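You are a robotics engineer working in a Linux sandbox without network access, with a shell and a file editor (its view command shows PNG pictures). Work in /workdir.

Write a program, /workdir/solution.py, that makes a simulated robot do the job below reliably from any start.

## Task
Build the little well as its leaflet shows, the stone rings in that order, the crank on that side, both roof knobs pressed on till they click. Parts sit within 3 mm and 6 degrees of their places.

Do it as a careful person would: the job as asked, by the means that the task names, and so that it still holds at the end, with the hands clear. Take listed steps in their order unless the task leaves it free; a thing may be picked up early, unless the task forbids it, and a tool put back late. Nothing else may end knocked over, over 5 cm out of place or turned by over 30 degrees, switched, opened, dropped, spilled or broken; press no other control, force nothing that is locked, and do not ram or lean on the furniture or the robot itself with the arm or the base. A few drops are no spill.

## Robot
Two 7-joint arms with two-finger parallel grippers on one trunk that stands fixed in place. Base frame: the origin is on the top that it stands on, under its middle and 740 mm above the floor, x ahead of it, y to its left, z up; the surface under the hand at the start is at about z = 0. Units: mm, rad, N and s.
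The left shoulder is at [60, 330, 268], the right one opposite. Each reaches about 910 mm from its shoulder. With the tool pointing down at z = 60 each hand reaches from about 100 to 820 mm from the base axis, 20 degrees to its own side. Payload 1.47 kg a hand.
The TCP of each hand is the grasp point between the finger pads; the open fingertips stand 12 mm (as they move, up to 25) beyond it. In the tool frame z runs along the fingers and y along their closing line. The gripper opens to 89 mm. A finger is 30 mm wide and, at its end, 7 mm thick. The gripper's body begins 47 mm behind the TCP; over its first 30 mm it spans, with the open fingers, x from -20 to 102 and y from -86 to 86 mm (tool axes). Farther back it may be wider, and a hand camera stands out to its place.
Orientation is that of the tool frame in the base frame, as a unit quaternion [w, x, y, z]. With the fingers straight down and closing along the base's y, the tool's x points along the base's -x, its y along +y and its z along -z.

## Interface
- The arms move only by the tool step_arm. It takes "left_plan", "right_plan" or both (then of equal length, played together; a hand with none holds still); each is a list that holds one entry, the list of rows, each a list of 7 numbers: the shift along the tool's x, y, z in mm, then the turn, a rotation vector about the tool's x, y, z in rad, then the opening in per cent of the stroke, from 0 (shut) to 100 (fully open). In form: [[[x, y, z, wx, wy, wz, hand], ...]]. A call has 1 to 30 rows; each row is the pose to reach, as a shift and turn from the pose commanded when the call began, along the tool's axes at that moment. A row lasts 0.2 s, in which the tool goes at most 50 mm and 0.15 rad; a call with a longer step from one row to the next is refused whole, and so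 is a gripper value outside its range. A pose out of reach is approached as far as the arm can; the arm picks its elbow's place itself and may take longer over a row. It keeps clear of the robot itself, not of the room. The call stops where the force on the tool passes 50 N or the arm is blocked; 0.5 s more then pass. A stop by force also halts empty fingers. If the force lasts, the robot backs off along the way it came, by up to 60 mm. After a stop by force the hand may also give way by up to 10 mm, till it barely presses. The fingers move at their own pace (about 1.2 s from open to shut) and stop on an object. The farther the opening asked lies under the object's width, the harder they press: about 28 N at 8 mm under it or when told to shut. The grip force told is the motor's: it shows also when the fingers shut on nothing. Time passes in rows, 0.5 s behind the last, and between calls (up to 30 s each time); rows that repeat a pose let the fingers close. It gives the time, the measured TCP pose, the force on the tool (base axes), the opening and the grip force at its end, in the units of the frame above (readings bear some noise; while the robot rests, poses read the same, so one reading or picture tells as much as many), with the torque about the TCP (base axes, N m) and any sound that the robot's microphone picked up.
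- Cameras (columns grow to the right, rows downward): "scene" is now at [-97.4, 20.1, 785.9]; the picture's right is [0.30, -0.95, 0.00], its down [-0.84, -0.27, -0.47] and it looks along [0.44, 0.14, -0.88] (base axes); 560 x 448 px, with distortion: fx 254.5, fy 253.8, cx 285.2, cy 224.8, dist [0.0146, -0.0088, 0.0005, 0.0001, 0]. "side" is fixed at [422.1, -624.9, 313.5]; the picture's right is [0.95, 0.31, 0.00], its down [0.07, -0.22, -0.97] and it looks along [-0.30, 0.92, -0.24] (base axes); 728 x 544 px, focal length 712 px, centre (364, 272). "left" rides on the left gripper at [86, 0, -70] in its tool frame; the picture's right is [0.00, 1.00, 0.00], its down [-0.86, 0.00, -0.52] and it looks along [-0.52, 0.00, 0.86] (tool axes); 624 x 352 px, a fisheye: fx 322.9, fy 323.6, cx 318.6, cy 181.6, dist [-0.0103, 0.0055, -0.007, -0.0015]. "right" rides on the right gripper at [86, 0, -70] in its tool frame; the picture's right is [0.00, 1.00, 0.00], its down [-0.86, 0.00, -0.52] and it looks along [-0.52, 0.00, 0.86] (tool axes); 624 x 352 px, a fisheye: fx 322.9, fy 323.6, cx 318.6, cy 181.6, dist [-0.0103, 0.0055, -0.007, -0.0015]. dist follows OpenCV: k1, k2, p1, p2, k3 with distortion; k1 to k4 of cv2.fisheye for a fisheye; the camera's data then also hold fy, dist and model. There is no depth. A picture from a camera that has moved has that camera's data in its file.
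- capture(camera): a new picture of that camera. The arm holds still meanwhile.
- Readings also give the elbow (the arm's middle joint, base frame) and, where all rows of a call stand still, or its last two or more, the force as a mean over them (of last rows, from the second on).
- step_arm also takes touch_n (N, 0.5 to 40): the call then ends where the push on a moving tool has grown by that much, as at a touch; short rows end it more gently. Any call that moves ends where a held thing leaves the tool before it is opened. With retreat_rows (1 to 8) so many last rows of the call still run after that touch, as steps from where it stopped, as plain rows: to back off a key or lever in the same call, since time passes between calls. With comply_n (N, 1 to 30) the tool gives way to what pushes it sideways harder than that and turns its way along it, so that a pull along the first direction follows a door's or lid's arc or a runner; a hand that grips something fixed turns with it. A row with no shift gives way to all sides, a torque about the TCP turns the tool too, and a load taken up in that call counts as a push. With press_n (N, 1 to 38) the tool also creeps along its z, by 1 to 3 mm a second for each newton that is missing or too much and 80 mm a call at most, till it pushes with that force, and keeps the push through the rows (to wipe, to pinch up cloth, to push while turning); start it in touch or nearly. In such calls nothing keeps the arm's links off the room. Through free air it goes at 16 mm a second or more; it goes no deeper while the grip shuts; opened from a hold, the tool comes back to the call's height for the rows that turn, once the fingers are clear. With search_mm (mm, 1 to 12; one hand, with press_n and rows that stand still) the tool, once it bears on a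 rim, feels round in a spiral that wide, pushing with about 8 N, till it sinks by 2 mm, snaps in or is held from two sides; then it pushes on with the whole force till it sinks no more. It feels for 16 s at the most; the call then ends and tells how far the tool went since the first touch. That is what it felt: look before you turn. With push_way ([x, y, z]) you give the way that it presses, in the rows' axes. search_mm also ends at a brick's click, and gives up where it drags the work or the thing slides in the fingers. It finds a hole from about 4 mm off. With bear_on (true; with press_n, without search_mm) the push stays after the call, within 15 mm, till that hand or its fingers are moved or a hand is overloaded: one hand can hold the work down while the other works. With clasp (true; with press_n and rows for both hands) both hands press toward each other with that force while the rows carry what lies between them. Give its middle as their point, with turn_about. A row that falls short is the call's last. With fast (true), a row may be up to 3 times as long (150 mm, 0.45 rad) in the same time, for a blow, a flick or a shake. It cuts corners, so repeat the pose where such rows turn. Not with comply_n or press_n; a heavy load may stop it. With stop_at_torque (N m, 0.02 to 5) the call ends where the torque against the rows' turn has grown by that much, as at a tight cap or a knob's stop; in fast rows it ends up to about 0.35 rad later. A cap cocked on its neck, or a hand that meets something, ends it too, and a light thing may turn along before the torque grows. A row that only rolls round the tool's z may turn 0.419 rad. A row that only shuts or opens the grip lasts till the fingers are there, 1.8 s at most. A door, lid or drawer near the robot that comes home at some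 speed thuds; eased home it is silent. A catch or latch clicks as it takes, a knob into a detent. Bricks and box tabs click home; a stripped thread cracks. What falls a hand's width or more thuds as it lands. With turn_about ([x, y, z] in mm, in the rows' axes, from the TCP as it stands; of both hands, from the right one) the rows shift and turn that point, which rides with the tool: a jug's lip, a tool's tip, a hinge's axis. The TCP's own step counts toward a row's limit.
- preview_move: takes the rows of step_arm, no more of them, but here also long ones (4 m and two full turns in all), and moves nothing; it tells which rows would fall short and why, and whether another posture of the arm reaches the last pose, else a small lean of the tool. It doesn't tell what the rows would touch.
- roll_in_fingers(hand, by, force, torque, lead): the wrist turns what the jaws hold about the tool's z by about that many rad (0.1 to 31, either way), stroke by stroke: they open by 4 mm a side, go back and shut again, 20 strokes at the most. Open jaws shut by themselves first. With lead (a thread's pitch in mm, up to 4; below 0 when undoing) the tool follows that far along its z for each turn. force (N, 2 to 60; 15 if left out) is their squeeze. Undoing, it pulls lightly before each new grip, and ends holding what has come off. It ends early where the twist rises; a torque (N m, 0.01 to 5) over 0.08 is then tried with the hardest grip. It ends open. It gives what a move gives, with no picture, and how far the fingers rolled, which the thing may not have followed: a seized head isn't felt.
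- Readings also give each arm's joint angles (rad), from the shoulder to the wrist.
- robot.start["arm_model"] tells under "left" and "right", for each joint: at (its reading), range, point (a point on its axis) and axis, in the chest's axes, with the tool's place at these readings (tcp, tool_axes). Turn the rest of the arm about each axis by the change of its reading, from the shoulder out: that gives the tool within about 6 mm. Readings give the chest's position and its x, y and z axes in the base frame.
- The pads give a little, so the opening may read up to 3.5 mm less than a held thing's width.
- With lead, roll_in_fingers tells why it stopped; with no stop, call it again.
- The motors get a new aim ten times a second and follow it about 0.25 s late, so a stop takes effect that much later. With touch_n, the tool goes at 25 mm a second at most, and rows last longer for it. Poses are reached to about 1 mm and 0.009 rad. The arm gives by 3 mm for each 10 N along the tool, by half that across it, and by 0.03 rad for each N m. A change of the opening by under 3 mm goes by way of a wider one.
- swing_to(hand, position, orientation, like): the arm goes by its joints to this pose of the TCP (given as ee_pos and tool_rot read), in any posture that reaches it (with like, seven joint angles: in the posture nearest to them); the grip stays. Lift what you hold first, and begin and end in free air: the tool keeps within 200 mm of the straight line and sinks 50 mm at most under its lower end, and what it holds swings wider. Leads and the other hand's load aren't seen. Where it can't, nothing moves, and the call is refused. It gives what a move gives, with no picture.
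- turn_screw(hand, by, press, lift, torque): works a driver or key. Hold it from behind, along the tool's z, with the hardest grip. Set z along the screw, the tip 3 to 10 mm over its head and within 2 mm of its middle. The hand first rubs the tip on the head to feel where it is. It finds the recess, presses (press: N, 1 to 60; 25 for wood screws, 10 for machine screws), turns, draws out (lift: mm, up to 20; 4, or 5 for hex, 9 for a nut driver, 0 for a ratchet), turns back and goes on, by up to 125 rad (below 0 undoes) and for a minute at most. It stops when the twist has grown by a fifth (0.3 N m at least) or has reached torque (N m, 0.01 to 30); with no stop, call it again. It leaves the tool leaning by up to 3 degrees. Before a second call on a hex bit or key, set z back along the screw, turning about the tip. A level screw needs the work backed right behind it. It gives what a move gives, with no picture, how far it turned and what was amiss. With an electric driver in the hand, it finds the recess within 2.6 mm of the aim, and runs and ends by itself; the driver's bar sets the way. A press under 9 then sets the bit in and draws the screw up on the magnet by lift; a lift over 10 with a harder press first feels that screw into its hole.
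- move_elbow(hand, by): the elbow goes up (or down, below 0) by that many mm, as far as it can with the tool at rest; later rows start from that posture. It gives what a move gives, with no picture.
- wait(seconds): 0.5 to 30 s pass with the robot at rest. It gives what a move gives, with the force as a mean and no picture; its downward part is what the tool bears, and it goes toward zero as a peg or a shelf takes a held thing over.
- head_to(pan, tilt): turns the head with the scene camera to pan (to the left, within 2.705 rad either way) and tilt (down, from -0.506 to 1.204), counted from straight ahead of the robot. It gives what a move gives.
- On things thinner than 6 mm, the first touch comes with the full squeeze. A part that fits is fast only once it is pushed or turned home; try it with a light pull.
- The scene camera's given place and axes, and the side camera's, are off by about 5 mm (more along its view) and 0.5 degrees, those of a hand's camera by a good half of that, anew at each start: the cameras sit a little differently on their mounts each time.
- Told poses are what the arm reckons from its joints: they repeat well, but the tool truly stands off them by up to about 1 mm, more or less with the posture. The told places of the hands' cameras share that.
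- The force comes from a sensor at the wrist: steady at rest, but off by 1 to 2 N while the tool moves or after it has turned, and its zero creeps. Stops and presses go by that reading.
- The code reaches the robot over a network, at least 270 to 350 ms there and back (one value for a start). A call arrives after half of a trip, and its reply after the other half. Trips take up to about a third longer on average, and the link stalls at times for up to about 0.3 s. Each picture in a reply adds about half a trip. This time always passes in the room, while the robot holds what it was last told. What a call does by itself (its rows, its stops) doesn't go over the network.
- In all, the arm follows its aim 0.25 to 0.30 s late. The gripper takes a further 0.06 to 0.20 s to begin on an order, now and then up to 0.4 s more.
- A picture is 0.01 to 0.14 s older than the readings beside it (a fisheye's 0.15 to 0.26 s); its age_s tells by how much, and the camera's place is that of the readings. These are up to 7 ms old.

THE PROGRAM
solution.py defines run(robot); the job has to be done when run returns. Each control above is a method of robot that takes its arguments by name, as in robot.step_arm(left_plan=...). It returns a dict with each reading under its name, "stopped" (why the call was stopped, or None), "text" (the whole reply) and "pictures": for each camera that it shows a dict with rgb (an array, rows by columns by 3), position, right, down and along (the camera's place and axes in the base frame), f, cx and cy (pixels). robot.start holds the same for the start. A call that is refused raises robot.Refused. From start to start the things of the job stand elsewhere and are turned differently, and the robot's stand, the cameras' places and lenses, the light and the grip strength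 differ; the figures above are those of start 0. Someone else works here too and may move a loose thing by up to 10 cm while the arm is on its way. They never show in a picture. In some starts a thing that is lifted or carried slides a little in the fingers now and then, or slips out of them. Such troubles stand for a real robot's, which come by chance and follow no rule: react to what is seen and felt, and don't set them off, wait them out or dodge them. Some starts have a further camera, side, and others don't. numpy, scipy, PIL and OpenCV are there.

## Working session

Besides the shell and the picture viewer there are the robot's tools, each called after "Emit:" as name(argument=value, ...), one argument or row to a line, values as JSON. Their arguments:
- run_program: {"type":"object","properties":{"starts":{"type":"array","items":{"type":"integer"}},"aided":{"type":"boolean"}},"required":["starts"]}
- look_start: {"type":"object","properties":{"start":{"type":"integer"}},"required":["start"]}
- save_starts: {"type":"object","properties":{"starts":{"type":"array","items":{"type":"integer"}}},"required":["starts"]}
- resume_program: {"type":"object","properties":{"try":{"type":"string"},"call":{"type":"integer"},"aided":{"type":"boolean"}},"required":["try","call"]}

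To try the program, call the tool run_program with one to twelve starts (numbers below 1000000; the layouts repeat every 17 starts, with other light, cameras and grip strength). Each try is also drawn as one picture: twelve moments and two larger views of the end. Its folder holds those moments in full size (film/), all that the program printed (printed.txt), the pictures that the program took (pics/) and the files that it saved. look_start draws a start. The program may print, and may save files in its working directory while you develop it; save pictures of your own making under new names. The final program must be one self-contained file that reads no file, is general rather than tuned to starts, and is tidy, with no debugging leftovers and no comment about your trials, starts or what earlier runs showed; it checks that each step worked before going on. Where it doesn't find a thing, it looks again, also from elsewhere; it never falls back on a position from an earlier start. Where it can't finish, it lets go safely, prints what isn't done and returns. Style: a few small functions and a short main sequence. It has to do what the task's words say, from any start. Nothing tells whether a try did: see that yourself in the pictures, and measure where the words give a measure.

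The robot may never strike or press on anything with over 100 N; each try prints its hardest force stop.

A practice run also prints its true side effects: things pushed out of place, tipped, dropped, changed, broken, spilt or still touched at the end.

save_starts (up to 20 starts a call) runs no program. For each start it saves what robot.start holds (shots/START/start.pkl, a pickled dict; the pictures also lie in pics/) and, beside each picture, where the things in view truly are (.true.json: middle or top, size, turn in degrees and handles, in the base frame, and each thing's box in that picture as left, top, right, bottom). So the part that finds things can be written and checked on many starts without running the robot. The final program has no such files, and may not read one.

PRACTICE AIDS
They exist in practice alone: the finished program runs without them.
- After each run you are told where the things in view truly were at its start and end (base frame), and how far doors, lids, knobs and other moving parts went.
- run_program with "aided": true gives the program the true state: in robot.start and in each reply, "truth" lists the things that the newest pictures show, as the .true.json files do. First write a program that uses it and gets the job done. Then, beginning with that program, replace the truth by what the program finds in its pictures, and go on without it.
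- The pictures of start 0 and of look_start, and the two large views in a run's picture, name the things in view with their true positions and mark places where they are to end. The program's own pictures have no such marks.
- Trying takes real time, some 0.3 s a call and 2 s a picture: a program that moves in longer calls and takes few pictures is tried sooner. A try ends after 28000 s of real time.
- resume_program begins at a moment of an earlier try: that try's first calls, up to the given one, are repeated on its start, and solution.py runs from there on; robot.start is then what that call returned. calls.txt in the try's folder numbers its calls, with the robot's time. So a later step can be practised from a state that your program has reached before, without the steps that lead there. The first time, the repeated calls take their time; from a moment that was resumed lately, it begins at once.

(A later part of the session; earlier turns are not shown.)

Emit:
run_program(
  starts=[51,52,53,54,56,57,62,63,64,65,66,67],
  aided=true,
)

```text
start 51: the program ran to its end; ended at 696 s after 387 calls; force stops 0; side effects: none; picture: runs/023_start51/film.png
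truly, at the start (base frame, mm): grey stone ring middle [373.0, -25.0, 6.0], turned 173.0 degrees; cream stone ring middle [77.0, 188.0, 6.0], turned -173.0 degrees; grey stone ring middle [67.0, 102.0, 6.0], turned -135.0 degrees; red stone ring middle [233.0, -111.0, 6.0], turned 172.0 degrees; well post middle [196.0, 310.0, 84.0], turned 178.0 degrees; well post middle [256.0, 308.0, 84.0], turned 178.0 degrees; windlass middle [357.0, 243.0, 6.0], turned -116.0 degrees; tie beam middle [433.0, 152.0, 5.0], turned 91.0 degrees; well roof middle [273.0, 395.0, 18.0], turned 168.0 degrees; toy pail middle [178.0, -6.0, 17.0], turned -168.0 degrees; roof knob middle [114.0, -41.0, 9.0], turned 174.0 degrees; roof knob middle [392.0, 130.0, 9.0], turned 166.0 degrees; post block middle [226.0, 303.0, 12.0], turned 88.0 degrees; well leaflet middle [574.0, 80.0, 133.0], turned -93.0 degrees; burner cap middle [406.0, -235.0, 7.0], turned 90.0 degrees; well base middle [236.0, 150.0, 30.0], turned -90.0 degrees
truly, at the end (base frame, mm): grey stone ring middle [244.0, 150.0, 20.0], turned -157.0 degrees; cream stone ring middle [245.0, 150.0, 32.0], turned -36.0 degrees; grey stone ring middle [245.0, 150.0, 44.0], turned -105.0 degrees; red stone ring middle [245.0, 150.0, 56.0], turned -143.0 degrees; well post middle [249.0, 202.0, 92.0], turned -89.0 degrees; well post middle [249.0, 98.0, 92.0], turned -90.0 degrees; windlass middle [250.0, 139.0, 94.0], turned -90.0 degrees; tie beam middle [257.0, 150.0, 131.0], turned 90.0 degrees; well roof middle [256.0, 150.0, 146.0], turned 90.0 degrees; toy pail middle [203.0, 195.0, 31.0], turned 87.0 degrees; roof knob middle [256.0, 98.0, 173.0], turned -21.0 degrees; roof knob middle [255.0, 202.0, 173.0], turned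 77.0 degrees; gas ring middle [296.0, -490.0, 42.0], turned -90.0 degrees; burner crown middle [406.0, -325.0, 11.0], turned -20.0 degrees; pan support middle [251.0, -275.0, 25.0], turned 92.0 degrees; post block middle [226.0, 303.0, 12.0], turned 88.0 degrees
Trying anew: the robot refused a move: it found no way there; nothing moved

start 52: the program ran to its end; ended at 744 s after 393 calls; force stops 0; side effects: none; picture: runs/023_start52/film.png
truly, at the start (base frame, mm): grey stone ring middle [269.0, 329.0, 6.0], turned 140.0 degrees; cream stone ring middle [81.0, 432.0, 6.0], turned -8.0 degrees; grey stone ring middle [398.0, 460.0, 6.0], turned -7.0 degrees; red stone ring middle [126.0, 646.0, 6.0], turned -107.0 degrees; well post middle [271.0, 723.0, 84.0], turned 176.0 degrees; well post middle [331.0, 719.0, 84.0], turned 176.0 degrees; windlass middle [429.0, 578.0, 6.0], turned -62.0 degrees; tie beam middle [257.0, 842.0, 5.0], turned 13.0 degrees; well roof middle [419.0, 812.0, 18.0], turned 8.0 degrees; toy pail middle [384.0, 322.0, 17.0], turned -105.0 degrees; roof knob middle [431.0, 704.0, 9.0], turned 125.0 degrees; roof knob middle [500.0, 475.0, 9.0], turned 139.0 degrees; burner crown middle [456.0, 125.0, 11.0], turned -20.0 degrees; gas ring leaflet middle [630.0, -40.0, 133.0], turned -90.0 degrees; gas ring middle [346.0, -40.0, 42.0], turned -90.0 degrees; burner cap middle [456.0, 215.0, 7.0], turned 90.0 degrees
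truly, at the end (base frame, mm): grey stone ring middle [294.0, 600.0, 44.0], turned -175.0 degrees; cream stone ring middle [295.0, 600.0, 32.0], turned 37.0 degrees; grey stone ring middle [295.0, 601.0, 20.0], turned -7.0 degrees; red stone ring middle [295.0, 600.0, 56.0], turned -136.0 degrees; well post middle [299.0, 548.0, 92.0], turned -90.0 degrees; well post middle [300.0, 652.0, 92.0], turned -89.0 degrees; windlass middle [299.0, 590.0, 94.0], turned -90.0 degrees; tie beam middle [307.0, 600.0, 131.0], turned -90.0 degrees; well roof middle [306.0, 601.0, 146.0], turned 90.0 degrees; toy pail middle [254.0, 645.0, 31.0], turned 89.0 degrees; roof knob middle [306.0, 652.0, 173.0], turned -131.0 degrees; roof knob middle [306.0, 548.0, 173.0], turned 169.0 degrees; tall peg middle [370.0, -443.0, 62.0], turned 90.0 degrees; tall peg middle [282.0, -443.0, 62.0], turned 90.0 degrees; short peg middle [326.0, -443.0, 41.0], turned 90.0 degrees; short peg middle [414.0, -443.0, 41.0], turned 90.0 degrees

start 53: the program ran to its end; ended at 786 s after 434 calls; force stops 0; side effects: none; picture: runs/023_start53/film.png
truly, at the start (base frame, mm): grey stone ring middle [375.0, 60.0, 6.0], turned -15.0 degrees; cream stone ring middle [170.0, 302.0, 6.0], turned -48.0 degrees; grey stone ring middle [413.0, -27.0, 6.0], turned 144.0 degrees; red stone ring middle [174.0, 96.0, 6.0], turned -31.0 degrees; well post middle [268.0, 327.0, 84.0], turned -171.0 degrees; well post middle [328.0, 336.0, 84.0], turned -171.0 degrees; windlass middle [442.0, 204.0, 6.0], turned -96.0 degrees; tie beam middle [451.0, 362.0, 5.0], turned -177.0 degrees; well roof middle [419.0, 452.0, 18.0], turned 14.0 degrees; toy pail middle [491.0,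 50.0, 17.0], turned 3.0 degrees; roof knob middle [482.0, -21.0, 9.0], turned 129.0 degrees; roof knob middle [372.0, 194.0, 9.0], turned 6.0 degrees; burner cap middle [456.0, -185.0, 7.0], turned 90.0 degrees; burner crown middle [456.0, -275.0, 11.0], turned -20.0 degrees; post block middle [299.0, 325.0, 12.0], turned 99.0 degrees; pan support middle [301.0, -225.0, 25.0], turned 92.0 degrees
truly, at the end (base frame, mm): grey stone ring middle [295.0, 200.0, 20.0], turned 0.0 degrees; cream stone ring middle [294.0, 200.0, 32.0], turned -59.0 degrees; grey stone ring middle [294.0, 200.0, 44.0], turned 159.0 degrees; red stone ring middle [295.0, 200.0, 56.0], turned 0.0 degrees; well post middle [300.0, 252.0, 92.0], turned -90.0 degrees; well post middle [300.0, 148.0, 92.0], turned -90.0 degrees; windlass middle [300.0, 189.0, 94.0], turned -90.0 degrees; tie beam middle [307.0, 199.0, 131.0], turned 89.0 degrees; well roof middle [306.0, 200.0, 146.0], turned -90.0 degrees; toy pail middle [254.0, 244.0, 31.0], turned 90.0 degrees; roof knob middle [306.0, 252.0, 173.0], turned -126.0 degrees; roof knob middle [306.0, 148.0, 173.0], turned 6.0 degrees; gas ring middle [346.0, -440.0, 42.0], turned -90.0 degrees; post block middle [299.0, 325.0, 12.0], turned 99.0 degrees; well base middle [286.0, 200.0, 30.0], turned -90.0 degrees; pan support middle [301.0, -225.0, 25.0], turned 92.0 degrees
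Trying anew: the cream ring slipped out of the fingers

start 54: the program ran to its end; ended at 766 s after 423 calls; force stops 0; side effects: none; picture: runs/023_start54/film.png
truly, at the start (base frame, mm): grey stone ring middle [278.0, -135.0, 6.0], turned -48.0 degrees; cream stone ring middle [263.0, -24.0, 6.0], turned 38.0 degrees; grey stone ring middle [103.0, 43.0, 6.0], turned 83.0 degrees; red stone ring middle [116.0, -133.0, 6.0], turned -90.0 degrees; well post middle [200.0, 332.0, 84.0], turned 173.0 degrees; well post middle [260.0, 325.0, 84.0], turned 173.0 degrees; windlass middle [380.0, 72.0, 6.0], turned -77.0 degrees; tie beam middle [181.0, 399.0, 5.0], turned 0.0 degrees; well roof middle [391.0, 324.0, 18.0], turned -102.0 degrees; toy pail middle [425.0, -41.0, 17.0], turned -54.0 degrees; roof knob middle [126.0, 121.0, 9.0], turned -34.0 degrees; roof knob middle [475.0, -133.0, 9.0], turned -55.0 degrees; well leaflet middle [568.0, 146.0, 133.0], turned -87.0 degrees; burner cap middle [406.0, -235.0, 7.0], turned 90.0 degrees; burner crown middle [406.0, -325.0, 11.0], turned -20.0 degrees; pan support middle [251.0, -275.0, 25.0], turned 92.0 degrees
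truly, at the end (base frame, mm): grey stone ring middle [244.0, 149.0, 20.0], turned -2.0 degrees; cream stone ring middle [244.0, 150.0, 32.0], turned 69.0 degrees; grey stone ring middle [245.0, 150.0, 44.0], turned 112.0 degrees; red stone ring middle [244.0, 150.0, 56.0], turned -30.0 degrees; well post middle [250.0, 202.0, 92.0], turned -90.0 degrees; well post middle [250.0, 98.0, 92.0], turned -90.0 degrees; windlass middle [250.0, 139.0, 94.0], turned -90.0 degrees; tie beam middle [257.0, 149.0, 131.0], turned -90.0 degrees; well roof middle [256.0, 150.0, 146.0], turned -90.0 degrees; toy pail middle [204.0, 195.0, 31.0], turned 93.0 degrees; roof knob middle [256.0, 98.0, 173.0], turned -64.0 degrees; roof knob middle [256.0, 202.0, 173.0], turned -145.0 degrees; gas ring middle [296.0, -490.0, 42.0], turned -90.0 degrees; burner crown middle [406.0, -325.0, 11.0], turned -20.0 degrees; pan support middle [251.0, -275.0, 25.0], turned 92.0 degrees; post block middle [229.0, 323.0, 12.0], turned 83.0 degrees
Trying anew: the red ring slipped out of the fingers
Trying anew: the pail doesn't sit right
Trying anew: the roof slipped out of the fingers

start 56: the program ran to its end; ended at 201 s after 74 calls; force stops 0; side effects: none; picture: runs/023_start56/film.png
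truly, at the start (base frame, mm): grey stone ring middle [491.0, -50.0, 6.0], turned 48.0 degrees; cream stone ring middle [161.0, 348.0, 6.0], turned 8.0 degrees; grey stone ring middle [423.0, 337.0, 6.0], turned 42.0 degrees; red stone ring middle [187.0, 40.0, 6.0], turned -28.0 degrees; well post middle [271.0, 352.0, 84.0], turned -171.0 degrees; well post middle [331.0, 361.0, 84.0], turned -171.0 degrees; windlass middle [437.0, 114.0, 6.0], turned -90.0 degrees; tie beam middle [380.0, 218.0, 5.0], turned 87.0 degrees; well roof middle [371.0, 461.0, 18.0], turned -29.0 degrees; toy pail middle [290.0, 56.0, 17.0], turned -83.0 degrees; roof knob middle [330.0, 63.0, 9.0], turned 178.0 degrees; roof knob middle [344.0, 10.0, 9.0], turned 54.0 degrees; well leaflet middle [592.0, 288.0, 133.0], turned -86.0 degrees; post block middle [302.0, 350.0, 12.0], turned 99.0 degrees; well base middle [286.0, 200.0, 30.0], turned -90.0 degrees; burner cap middle [456.0, -185.0, 7.0], turned 90.0 degrees
truly, at the end (base frame, mm): grey stone ring middle [491.0, -50.0, 6.0], turned 48.0 degrees; cream stone ring middle [161.0, 348.0, 6.0], turned 8.0 degrees; grey stone ring middle [294.0, 200.0, 20.0], turned 12.0 degrees; red stone ring middle [187.0, 40.0, 6.0], turned -28.0 degrees; well post middle [274.0, -37.0, 79.0], turned 120.0 degrees; well post middle [331.0, 360.0, 84.0], turned -171.0 degrees; windlass middle [437.0, 114.0, 6.0], turned -90.0 degrees; tie beam middle [380.0, 218.0, 5.0], turned 87.0 degrees; well roof middle [371.0, 461.0, 18.0], turned -29.0 degrees; toy pail middle [290.0, 56.0, 17.0], turned -83.0 degrees; roof knob middle [330.0, 63.0, 9.0], turned 178.0 degrees; roof knob middle [344.0, 10.0, 9.0], turned 54.0 degrees; gas ring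 middle [346.0, -440.0, 42.0], turned -90.0 degrees; post block middle [302.0, 350.0, 12.0], turned 99.0 degrees; well base middle [286.0, 200.0, 30.0], turned -90.0 degrees; pan support middle [301.0, -225.0, 25.0], turned 92.0 degrees
Trying anew: the robot refused a move: it found no way there; nothing moved
Trying anew: the robot refused a move: it found no way there; nothing moved
Trying anew: the robot refused a move: it found no way there; nothing moved
Trying anew: the robot refused a move: it found no way there; nothing moved
Trying anew: the robot refused a move: it found no way there; nothing moved
Trying anew: the robot refused a move: it found no way there; nothing moved
Trying anew: the robot refused a move: it found no way there; nothing moved
Trying anew: the robot refused a move: it found no way there; nothing moved
Not done: gave up on the cream ring; left to fit: cream ring, grey ring, red ring, pail, post, post, windlass, beam, roof, knob, knob

start 57: the program ran to its end; ended at 647 s after 334 calls; force stops 0; side effects: wish beam is still touched; picture: runs/023_start57/film.png
truly, at the start (base frame, mm): grey stone ring middle [194.0, -45.0, 6.0], turned 20.0 degrees; cream stone ring middle [122.0, 42.0, 6.0], turned 27.0 degrees; grey stone ring middle [310.0, -25.0, 6.0], turned 81.0 degrees; red stone ring middle [328.0, -111.0, 6.0], turned -36.0 degrees; well post middle [202.0, 336.0, 84.0], turned -174.0 degrees; well post middle [262.0, 342.0, 84.0], turned -174.0 degrees; windlass middle [435.0, 150.0, 6.0], turned -80.0 degrees; tie beam middle [363.0, 171.0, 5.0], turned -73.0 degrees; well roof middle [381.0, 331.0, 18.0], turned -96.0 degrees; toy pail middle [198.0, -112.0, 17.0], turned 94.0 degrees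; roof knob middle [66.0, -102.0, 9.0], turned 84.0 degrees; roof knob middle [452.0, -90.0, 9.0], turned 109.0 degrees; well leaflet middle [581.0, 141.0, 133.0], turned -92.0 degrees; burner cap middle [406.0, -235.0, 7.0], turned 90.0 degrees; burner crown middle [406.0, -325.0, 11.0], turned -20.0 degrees; well base middle [236.0, 150.0, 30.0], turned -90.0 degrees
truly, at the end (base frame, mm): grey stone ring middle [245.0, 150.0, 44.0], turned 65.0 degrees; cream stone ring middle [245.0, 151.0, 32.0], turned 88.0 degrees; grey stone ring middle [245.0, 150.0, 20.0], turned 112.0 degrees; red stone ring middle [244.0, 150.0, 56.0], turned 18.0 degrees; well post middle [248.0, 202.0, 92.0], turned -90.0 degrees; well post middle [247.0, 98.0, 92.0], turned -90.0 degrees; windlass middle [247.0, 139.0, 94.0], turned -91.0 degrees; tie beam middle [325.0, 288.0, 330.0], turned -60.0 degrees; well roof middle [381.0, 331.0, 18.0], turned -96.0 degrees; toy pail middle [203.0, 194.0, 31.0], turned 89.0 degrees; roof knob middle [66.0, -102.0, 9.0], turned 84.0 degrees; roof knob middle [452.0, -90.0, 9.0], turned 109.0 degrees; gas ring middle [296.0, -490.0, 42.0], turned -90.0 degrees; burner crown middle [406.0, -325.0, 11.0], turned -20.0 degrees; pan support middle [251.0, -275.0, 25.0], turned 92.0 degrees; post block middle [233.0, 333.0, 12.0], turned 96.0 degrees
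Trying anew: the red ring slipped out of the fingers
Trying anew: the beam slipped out of the fingers
Trying anew: touched something on the way to the beam
Trying anew: touched something on the way to the beam
Trying anew: missed the beam
Trying anew: missed the beam
Trying anew: missed the beam
Trying anew: touched something on the way to the beam
Trying anew: missed the beam
Not done: gave up on the beam; left to fit: beam, roof, knob, knob

start 62: the program ran to its end; ended at 672 s after 363 calls; force stops 0; side effects: none; picture: runs/023_start62/film.png
truly, at the start (base frame, mm): grey stone ring middle [359.0, -66.0, 6.0], turned -22.0 degrees; cream stone ring middle [160.0, 195.0, 6.0], turned -56.0 degrees; grey stone ring middle [335.0, 54.0, 6.0], turned 84.0 degrees; red stone ring middle [38.0, 93.0, 6.0], turned -11.0 degrees; well post middle [237.0, 330.0, 84.0], turned -176.0 degrees; well post middle [297.0, 334.0, 84.0], turned -176.0 degrees; windlass middle [432.0, 212.0, 6.0], turned -60.0 degrees; tie beam middle [436.0, 310.0, 5.0], turned 176.0 degrees; well roof middle [222.0, 428.0, 18.0], turned -17.0 degrees; toy pail middle [242.0, 15.0, 17.0], turned -59.0 degrees; roof knob middle [191.0, 98.0, 9.0], turned 128.0 degrees; roof knob middle [401.0, 18.0, 9.0], turned -67.0 degrees; well leaflet middle [638.0, 188.0, 133.0], turned -89.0 degrees; burner cap middle [456.0, -185.0, 7.0], turned 90.0 degrees; post block middle [267.0, 326.0, 12.0], turned 94.0 degrees; pan support middle [301.0, -225.0, 25.0], turned 92.0 degrees
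truly, at the end (base frame, mm): grey stone ring middle [294.0, 200.0, 20.0], turned 9.0 degrees; cream stone ring middle [294.0, 201.0, 32.0], turned -116.0 degrees; grey stone ring middle [294.0, 200.0, 44.0], turned 100.0 degrees; red stone ring middle [294.0, 200.0, 56.0], turned 33.0 degrees; well post middle [299.0, 252.0, 92.0], turned -90.0 degrees; well post middle [300.0, 148.0, 92.0], turned -90.0 degrees; windlass middle [300.0, 189.0, 94.0], turned -90.0 degrees; tie beam middle [307.0, 199.0, 131.0], turned 90.0 degrees; well roof middle [306.0, 199.0, 146.0], turned -90.0 degrees; toy pail middle [255.0, 244.0, 31.0], turned 87.0 degrees; roof knob middle [306.0, 148.0, 173.0], turned 142.0 degrees; roof knob middle [306.0, 252.0, 173.0], turned -52.0 degrees; gas ring middle [346.0, -440.0, 42.0], turned -90.0 degrees; post block middle [267.0, 326.0, 12.0], turned 94.0 degrees; well base middle [286.0, 200.0, 30.0], turned -90.0 degrees; pan support middle [301.0, -225.0, 25.0], turned 92.0 degrees

start 63: the program ran to its end; ended at 241 s after 100 calls; force stops 0; side effects: none; picture: runs/023_start63/film.png
truly, at the start (base frame, mm): grey stone ring middle [386.0, 43.0, 6.0], turned -53.0 degrees; cream stone ring middle [241.0, 3.0, 6.0], turned -90.0 degrees; grey stone ring middle [158.0, 336.0, 6.0], turned 80.0 degrees; red stone ring middle [387.0, 198.0, 6.0], turned -83.0 degrees; well post middle [248.0, 379.0, 84.0], turned -167.0 degrees; well post middle [307.0, 393.0, 84.0], turned -167.0 degrees; windlass middle [471.0, 116.0, 6.0], turned -90.0 degrees; tie beam middle [408.0, 319.0, 5.0], turned 134.0 degrees; well roof middle [423.0, 457.0, 18.0], turned -10.0 degrees; toy pail middle [335.0, -80.0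, 17.0], turned -26.0 degrees; roof knob middle [222.0, 56.0, 9.0], turned 98.0 degrees; roof knob middle [182.0, -47.0, 9.0], turned 48.0 degrees; burner cap middle [456.0, -185.0, 7.0], turned 90.0 degrees; well leaflet middle [633.0, 203.0, 133.0], turned -90.0 degrees; post block middle [279.0, 380.0, 12.0], turned 103.0 degrees; burner crown middle [456.0, -275.0, 11.0], turned -20.0 degrees
truly, at the end (base frame, mm): grey stone ring middle [295.0, 200.0, 20.0], turned -38.0 degrees; cream stone ring middle [294.0, 200.0, 32.0], turned -60.0 degrees; grey stone ring middle [158.0, 336.0, 6.0], turned 80.0 degrees; red stone ring middle [387.0, 198.0, 6.0], turned -83.0 degrees; well post middle [272.0, -18.0, 79.0], turned 120.0 degrees; well post middle [307.0, 393.0, 84.0], turned -167.0 degrees; windlass middle [471.0, 116.0, 6.0], turned -90.0 degrees; tie beam middle [408.0, 319.0, 5.0], turned 134.0 degrees; well roof middle [423.0, 457.0, 18.0], turned -10.0 degrees; toy pail middle [335.0, -80.0, 17.0], turned -26.0 degrees; roof knob middle [222.0, 56.0, 9.0], turned 98.0 degrees; roof knob middle [182.0, -47.0, 9.0], turned 48.0 degrees; gas ring middle [346.0, -440.0, 42.0], turned -90.0 degrees; well base middle [286.0, 200.0, 30.0], turned -90.0 degrees; post block middle [279.0, 380.0, 12.0], turned 103.0 degrees; pan support middle [301.0, -225.0, 25.0], turned 92.0 degrees
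Trying anew: the robot refused a move: it found no way there; nothing moved
Trying anew: the robot refused a move: it found no way there; nothing moved
Trying anew: the robot refused a move: it found no way there; nothing moved
Trying anew: the robot refused a move: it found no way there; nothing moved
Trying anew: the robot refused a move: it found no way there; nothing moved
Trying anew: the robot refused a move: it found no way there; nothing moved
Trying anew: the robot refused a move: it found no way there; nothing moved
Trying anew: the robot refused a move: it found no way there; nothing moved
Not done: gave up on the grey ring; left to fit: grey ring, red ring, pail, post, post, windlass, beam, roof, knob, knob

start 64: the program ran to its end; ended at 809 s after 439 calls; force stops 0; side effects: none; picture: runs/023_start64/film.png
truly, at the start (base frame, mm): grey stone ring middle [268.0, -70.0, 6.0], turned -19.0 degrees; cream stone ring middle [98.0, 155.0, 6.0], turned -177.0 degrees; grey stone ring middle [164.0, 367.0, 6.0], turned 66.0 degrees; red stone ring middle [339.0, 42.0, 6.0], turned 70.0 degrees; well post middle [237.0, 334.0, 84.0], turned 178.0 degrees; well post middle [297.0, 332.0, 84.0], turned 178.0 degrees; windlass middle [445.0, 132.0, 6.0], turned -89.0 degrees; tie beam middle [498.0, 326.0, 5.0], turned -81.0 degrees; well roof middle [352.0, 444.0, 18.0], turned 120.0 degrees; toy pail middle [385.0, 133.0, 17.0], turned -86.0 degrees; roof knob middle [379.0, 287.0, 9.0], turned 117.0 degrees; roof knob middle [480.0, -81.0, 9.0], turned -99.0 degrees; post block middle [267.0, 327.0, 12.0], turned 88.0 degrees; well base middle [286.0, 200.0, 30.0], turned -90.0 degrees; well leaflet middle [636.0, 161.0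, 133.0], turned -90.0 degrees; burner cap middle [456.0, -185.0, 7.0], turned 90.0 degrees
truly, at the end (base frame, mm): grey stone ring middle [295.0, 200.0, 20.0], turned 12.0 degrees; cream stone ring middle [295.0, 201.0, 32.0], turned -161.0 degrees; grey stone ring middle [294.0, 200.0, 44.0], turned 81.0 degrees; red stone ring middle [294.0, 200.0, 56.0], turned 85.0 degrees; well post middle [300.0, 252.0, 92.0], turned -90.0 degrees; well post middle [300.0, 148.0, 92.0], turned -91.0 degrees; windlass middle [300.0, 188.0, 94.0], turned -90.0 degrees; tie beam middle [307.0, 199.0, 131.0], turned -90.0 degrees; well roof middle [307.0, 199.0, 146.0], turned 90.0 degrees; toy pail middle [254.0, 244.0, 31.0], turned 92.0 degrees; roof knob middle [306.0, 148.0, 173.0], turned -153.0 degrees; roof knob middle [306.0, 252.0, 173.0], turned -69.0 degrees; gas ring middle [346.0, -440.0, 42.0], turned -90.0 degrees; post block middle [266.0, 327.0, 12.0], turned 88.0 degrees; well base middle [286.0, 200.0, 30.0], turned -90.0 degrees; pan support middle [301.0, -225.0, 25.0], turned 92.0 degrees
Trying anew: the post doesn't sit right

start 65: the program ran to its end; ended at 719 s after 388 calls; force stops 0; side effects: none; picture: runs/023_start65/film.png
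truly, at the start (base frame, mm): grey stone ring middle [465.0, 32.0, 6.0], turned -82.0 degrees; cream stone ring middle [136.0, 255.0, 6.0], turned -91.0 degrees; grey stone ring middle [130.0, 29.0, 6.0], turned -55.0 degrees; red stone ring middle [244.0, 94.0, 6.0], turned -176.0 degrees; well post middle [207.0, 385.0, 84.0], turned -149.0 degrees; well post middle [259.0, 416.0, 84.0], turned -149.0 degrees; windlass middle [466.0, 278.0, 6.0], turned -85.0 degrees; tie beam middle [480.0, 495.0, 5.0], turned 73.0 degrees; well roof middle [378.0, 485.0, 18.0], turned -100.0 degrees; toy pail middle [406.0, 90.0, 17.0], turned 100.0 degrees; roof knob middle [278.0, -7.0, 9.0], turned 48.0 degrees; roof knob middle [410.0, 194.0, 9.0], turned 89.0 degrees; burner cap middle [456.0, -135.0, 7.0], turned 90.0 degrees; pan support middle [301.0, -175.0, 25.0], turned 92.0 degrees; burner crown middle [456.0, -225.0, 11.0], turned -20.0 degrees; post block middle [236.0, 395.0, 12.0], turned 121.0 degrees
truly, at the end (base frame, mm): grey stone ring middle [295.0, 250.0, 44.0], turned -74.0 degrees; cream stone ring middle [294.0, 250.0, 32.0], turned 14.0 degrees; grey stone ring middle [294.0, 250.0, 20.0], turned -85.0 degrees; red stone ring middle [295.0, 250.0, 56.0], turned -146.0 degrees; well post middle [300.0, 302.0, 92.0], turned -90.0 degrees; well post middle [300.0, 198.0, 92.0], turned -90.0 degrees; windlass middle [300.0, 239.0, 94.0], turned -90.0 degrees; tie beam middle [307.0, 249.0, 131.0], turned 90.0 degrees; well roof middle [307.0, 250.0, 146.0], turned -90.0 degrees; toy pail middle [255.0, 295.0, 31.0], turned 94.0 degrees; roof knob middle [306.0, 302.0, 173.0], turned 168.0 degrees; roof knob middle [306.0, 198.0, 173.0], turned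 135.0 degrees; gas ring middle [346.0, -390.0, 42.0], turned -90.0 degrees; well base middle [286.0, 250.0, 30.0], turned -90.0 degrees; post block middle [236.0, 395.0, 12.0], turned 121.0 degrees; burner crown middle [456.0, -225.0, 11.0], turned -20.0 degrees
Trying anew: the grey ring isn't between the fingers

start 66: the program ran to its end; ended at 663 s after 334 calls; force stops 0; side effects: none; picture: runs/023_start66/film.png
truly, at the start (base frame, mm): grey stone ring middle [270.0, -13.0, 6.0], turned -82.0 degrees; cream stone ring middle [343.0, 54.0, 6.0], turned -93.0 degrees; grey stone ring middle [127.0, 45.0, 6.0], turned -46.0 degrees; red stone ring middle [139.0, 147.0, 6.0], turned -90.0 degrees; well post middle [274.0, 363.0, 84.0], turned -172.0 degrees; well post middle [333.0, 372.0, 84.0], turned -172.0 degrees; windlass middle [411.0, 226.0, 6.0], turned -118.0 degrees; tie beam middle [491.0, 205.0, 5.0], turned 90.0 degrees; well roof middle [511.0, 467.0, 18.0], turned 20.0 degrees; toy pail middle [282.0, 79.0, 17.0], turned -19.0 degrees; roof knob middle [163.0, 320.0, 9.0], turned 5.0 degrees; roof knob middle [138.0, -18.0, 9.0], turned -150.0 degrees; well leaflet middle [622.0, 172.0, 133.0], turned -91.0 degrees; post block middle [305.0, 361.0, 12.0], turned 98.0 degrees; burner cap middle [456.0, -185.0, 7.0], turned 90.0 degrees; burner crown middle [456.0, -275.0, 11.0], turned -20.0 degrees
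truly, at the end (base frame, mm): grey stone ring middle [295.0, 200.0, 20.0], turned -52.0 degrees; cream stone ring middle [294.0, 200.0, 32.0], turned -64.0 degrees; grey stone ring middle [295.0, 200.0, 44.0], turned -1.0 degrees; red stone ring middle [294.0, 200.0, 56.0], turned -75.0 degrees; well post middle [300.0, 252.0, 92.0], turned -90.0 degrees; well post middle [300.0, 148.0, 92.0], turned -90.0 degrees; windlass middle [300.0, 189.0, 94.0], turned -90.0 degrees; tie beam middle [307.0, 201.0, 131.0], turned 90.0 degrees; well roof middle [306.0, 199.0, 146.0], turned -90.0 degrees; toy pail middle [254.0, 245.0, 31.0], turned -90.0 degrees; roof knob middle [163.0, 320.0, 9.0], turned 5.0 degrees; roof knob middle [306.0, 252.0, 173.0], turned -16.0 degrees; gas ring middle [346.0, -440.0, 42.0], turned -90.0 degrees; post block middle [305.0, 361.0, 12.0], turned 98.0 degrees; well base middle [286.0, 200.0, 30.0], turned -90.0 degrees; pan support middle [301.0, -225.0, 25.0], turned 92.0 degrees
Trying anew: the robot refused a move: it found no way there; nothing moved
Trying anew: the robot refused a move: it found no way there; nothing moved
Trying anew: the robot refused a move: it found no way there; nothing moved
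Trying anew: the robot refused a move: it found no way there; nothing moved
Trying anew: the robot refused a move: it found no way there; nothing moved
Trying anew: the robot refused a move: it found no way there; nothing moved
Trying anew: the robot refused a move: it found no way there; nothing moved
Trying anew: the robot refused a move: it found no way there; nothing moved
Not done: gave up on the knob; left to fit: knob

start 67: the program ran to its end; ended at 655 s after 363 calls; force stops 0; side effects: none; picture: runs/023_start67/film.png
truly, at the start (base frame, mm): grey stone ring middle [115.0, -79.0, 6.0], turned 16.0 degrees; cream stone ring middle [223.0, -10.0, 6.0], turned 158.0 degrees; grey stone ring middle [434.0, -11.0, 6.0], turned 148.0 degrees; red stone ring middle [115.0, 154.0, 6.0], turned 77.0 degrees; well post middle [245.0, 320.0, 84.0], turned 148.0 degrees; well post middle [295.0, 288.0, 84.0], turned 148.0 degrees; windlass middle [372.0, 189.0, 6.0], turned -86.0 degrees; tie beam middle [453.0, 158.0, 5.0], turned 88.0 degrees; well roof middle [396.0, 353.0, 18.0], turned -87.0 degrees; toy pail middle [482.0, -118.0, 17.0], turned 69.0 degrees; roof knob middle [319.0, -13.0, 9.0], turned -67.0 degrees; roof knob middle [323.0, 178.0, 9.0], turned 128.0 degrees; post block middle [267.0, 298.0, 12.0], turned 58.0 degrees; well leaflet middle [586.0, 155.0, 133.0], turned -91.0 degrees; burner cap middle [406.0, -235.0, 7.0], turned 90.0 degrees; well base middle [236.0, 150.0, 30.0], turned -90.0 degrees
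truly, at the end (base frame, mm): grey stone ring middle [245.0, 149.0, 44.0], turned 76.0 degrees; cream stone ring middle [245.0, 149.0, 32.0], turned -171.0 degrees; grey stone ring middle [245.0, 149.0, 20.0], turned 59.0 degrees; red stone ring middle [244.0, 150.0, 56.0], turned 62.0 degrees; well post middle [250.0, 202.0, 92.0], turned -90.0 degrees; well post middle [250.0, 98.0, 92.0], turned -90.0 degrees; windlass middle [251.0, 138.0, 94.0], turned -90.0 degrees; tie beam middle [257.0, 150.0, 131.0], turned 90.0 degrees; well roof middle [257.0, 150.0, 146.0], turned -90.0 degrees; toy pail middle [205.0, 194.0, 31.0], turned -92.0 degrees; roof knob middle [256.0, 202.0, 173.0], turned -128.0 degrees; roof knob middle [256.0, 98.0, 173.0], turned 114.0 degrees; gas ring middle [296.0, -490.0, 42.0], turned -90.0 degrees; post block middle [267.0, 298.0, 12.0], turned 58.0 degrees; burner crown middle [406.0, -325.0, 11.0], turned -20.0 degrees; pan support middle [251.0, -275.0, 25.0], turned 92.0 degrees
```

```bash
cd /workdir; ls; wc -l src/*.py
```

```text
build.sh
dev
lg.sh
pics
resume.sh
runs
shots
solution.py
src
start0
   16 src/00_head.py
  162 src/10_geometry.py
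  102 src/20_parts.py
  280 src/30_sight.py
  297 src/40_arm.py
  193 src/50_room.py
   66 src/55_leaflet.py
  207 src/60_pick.py
  209 src/70_put.py
   67 src/80_job.py
 1599 total
```

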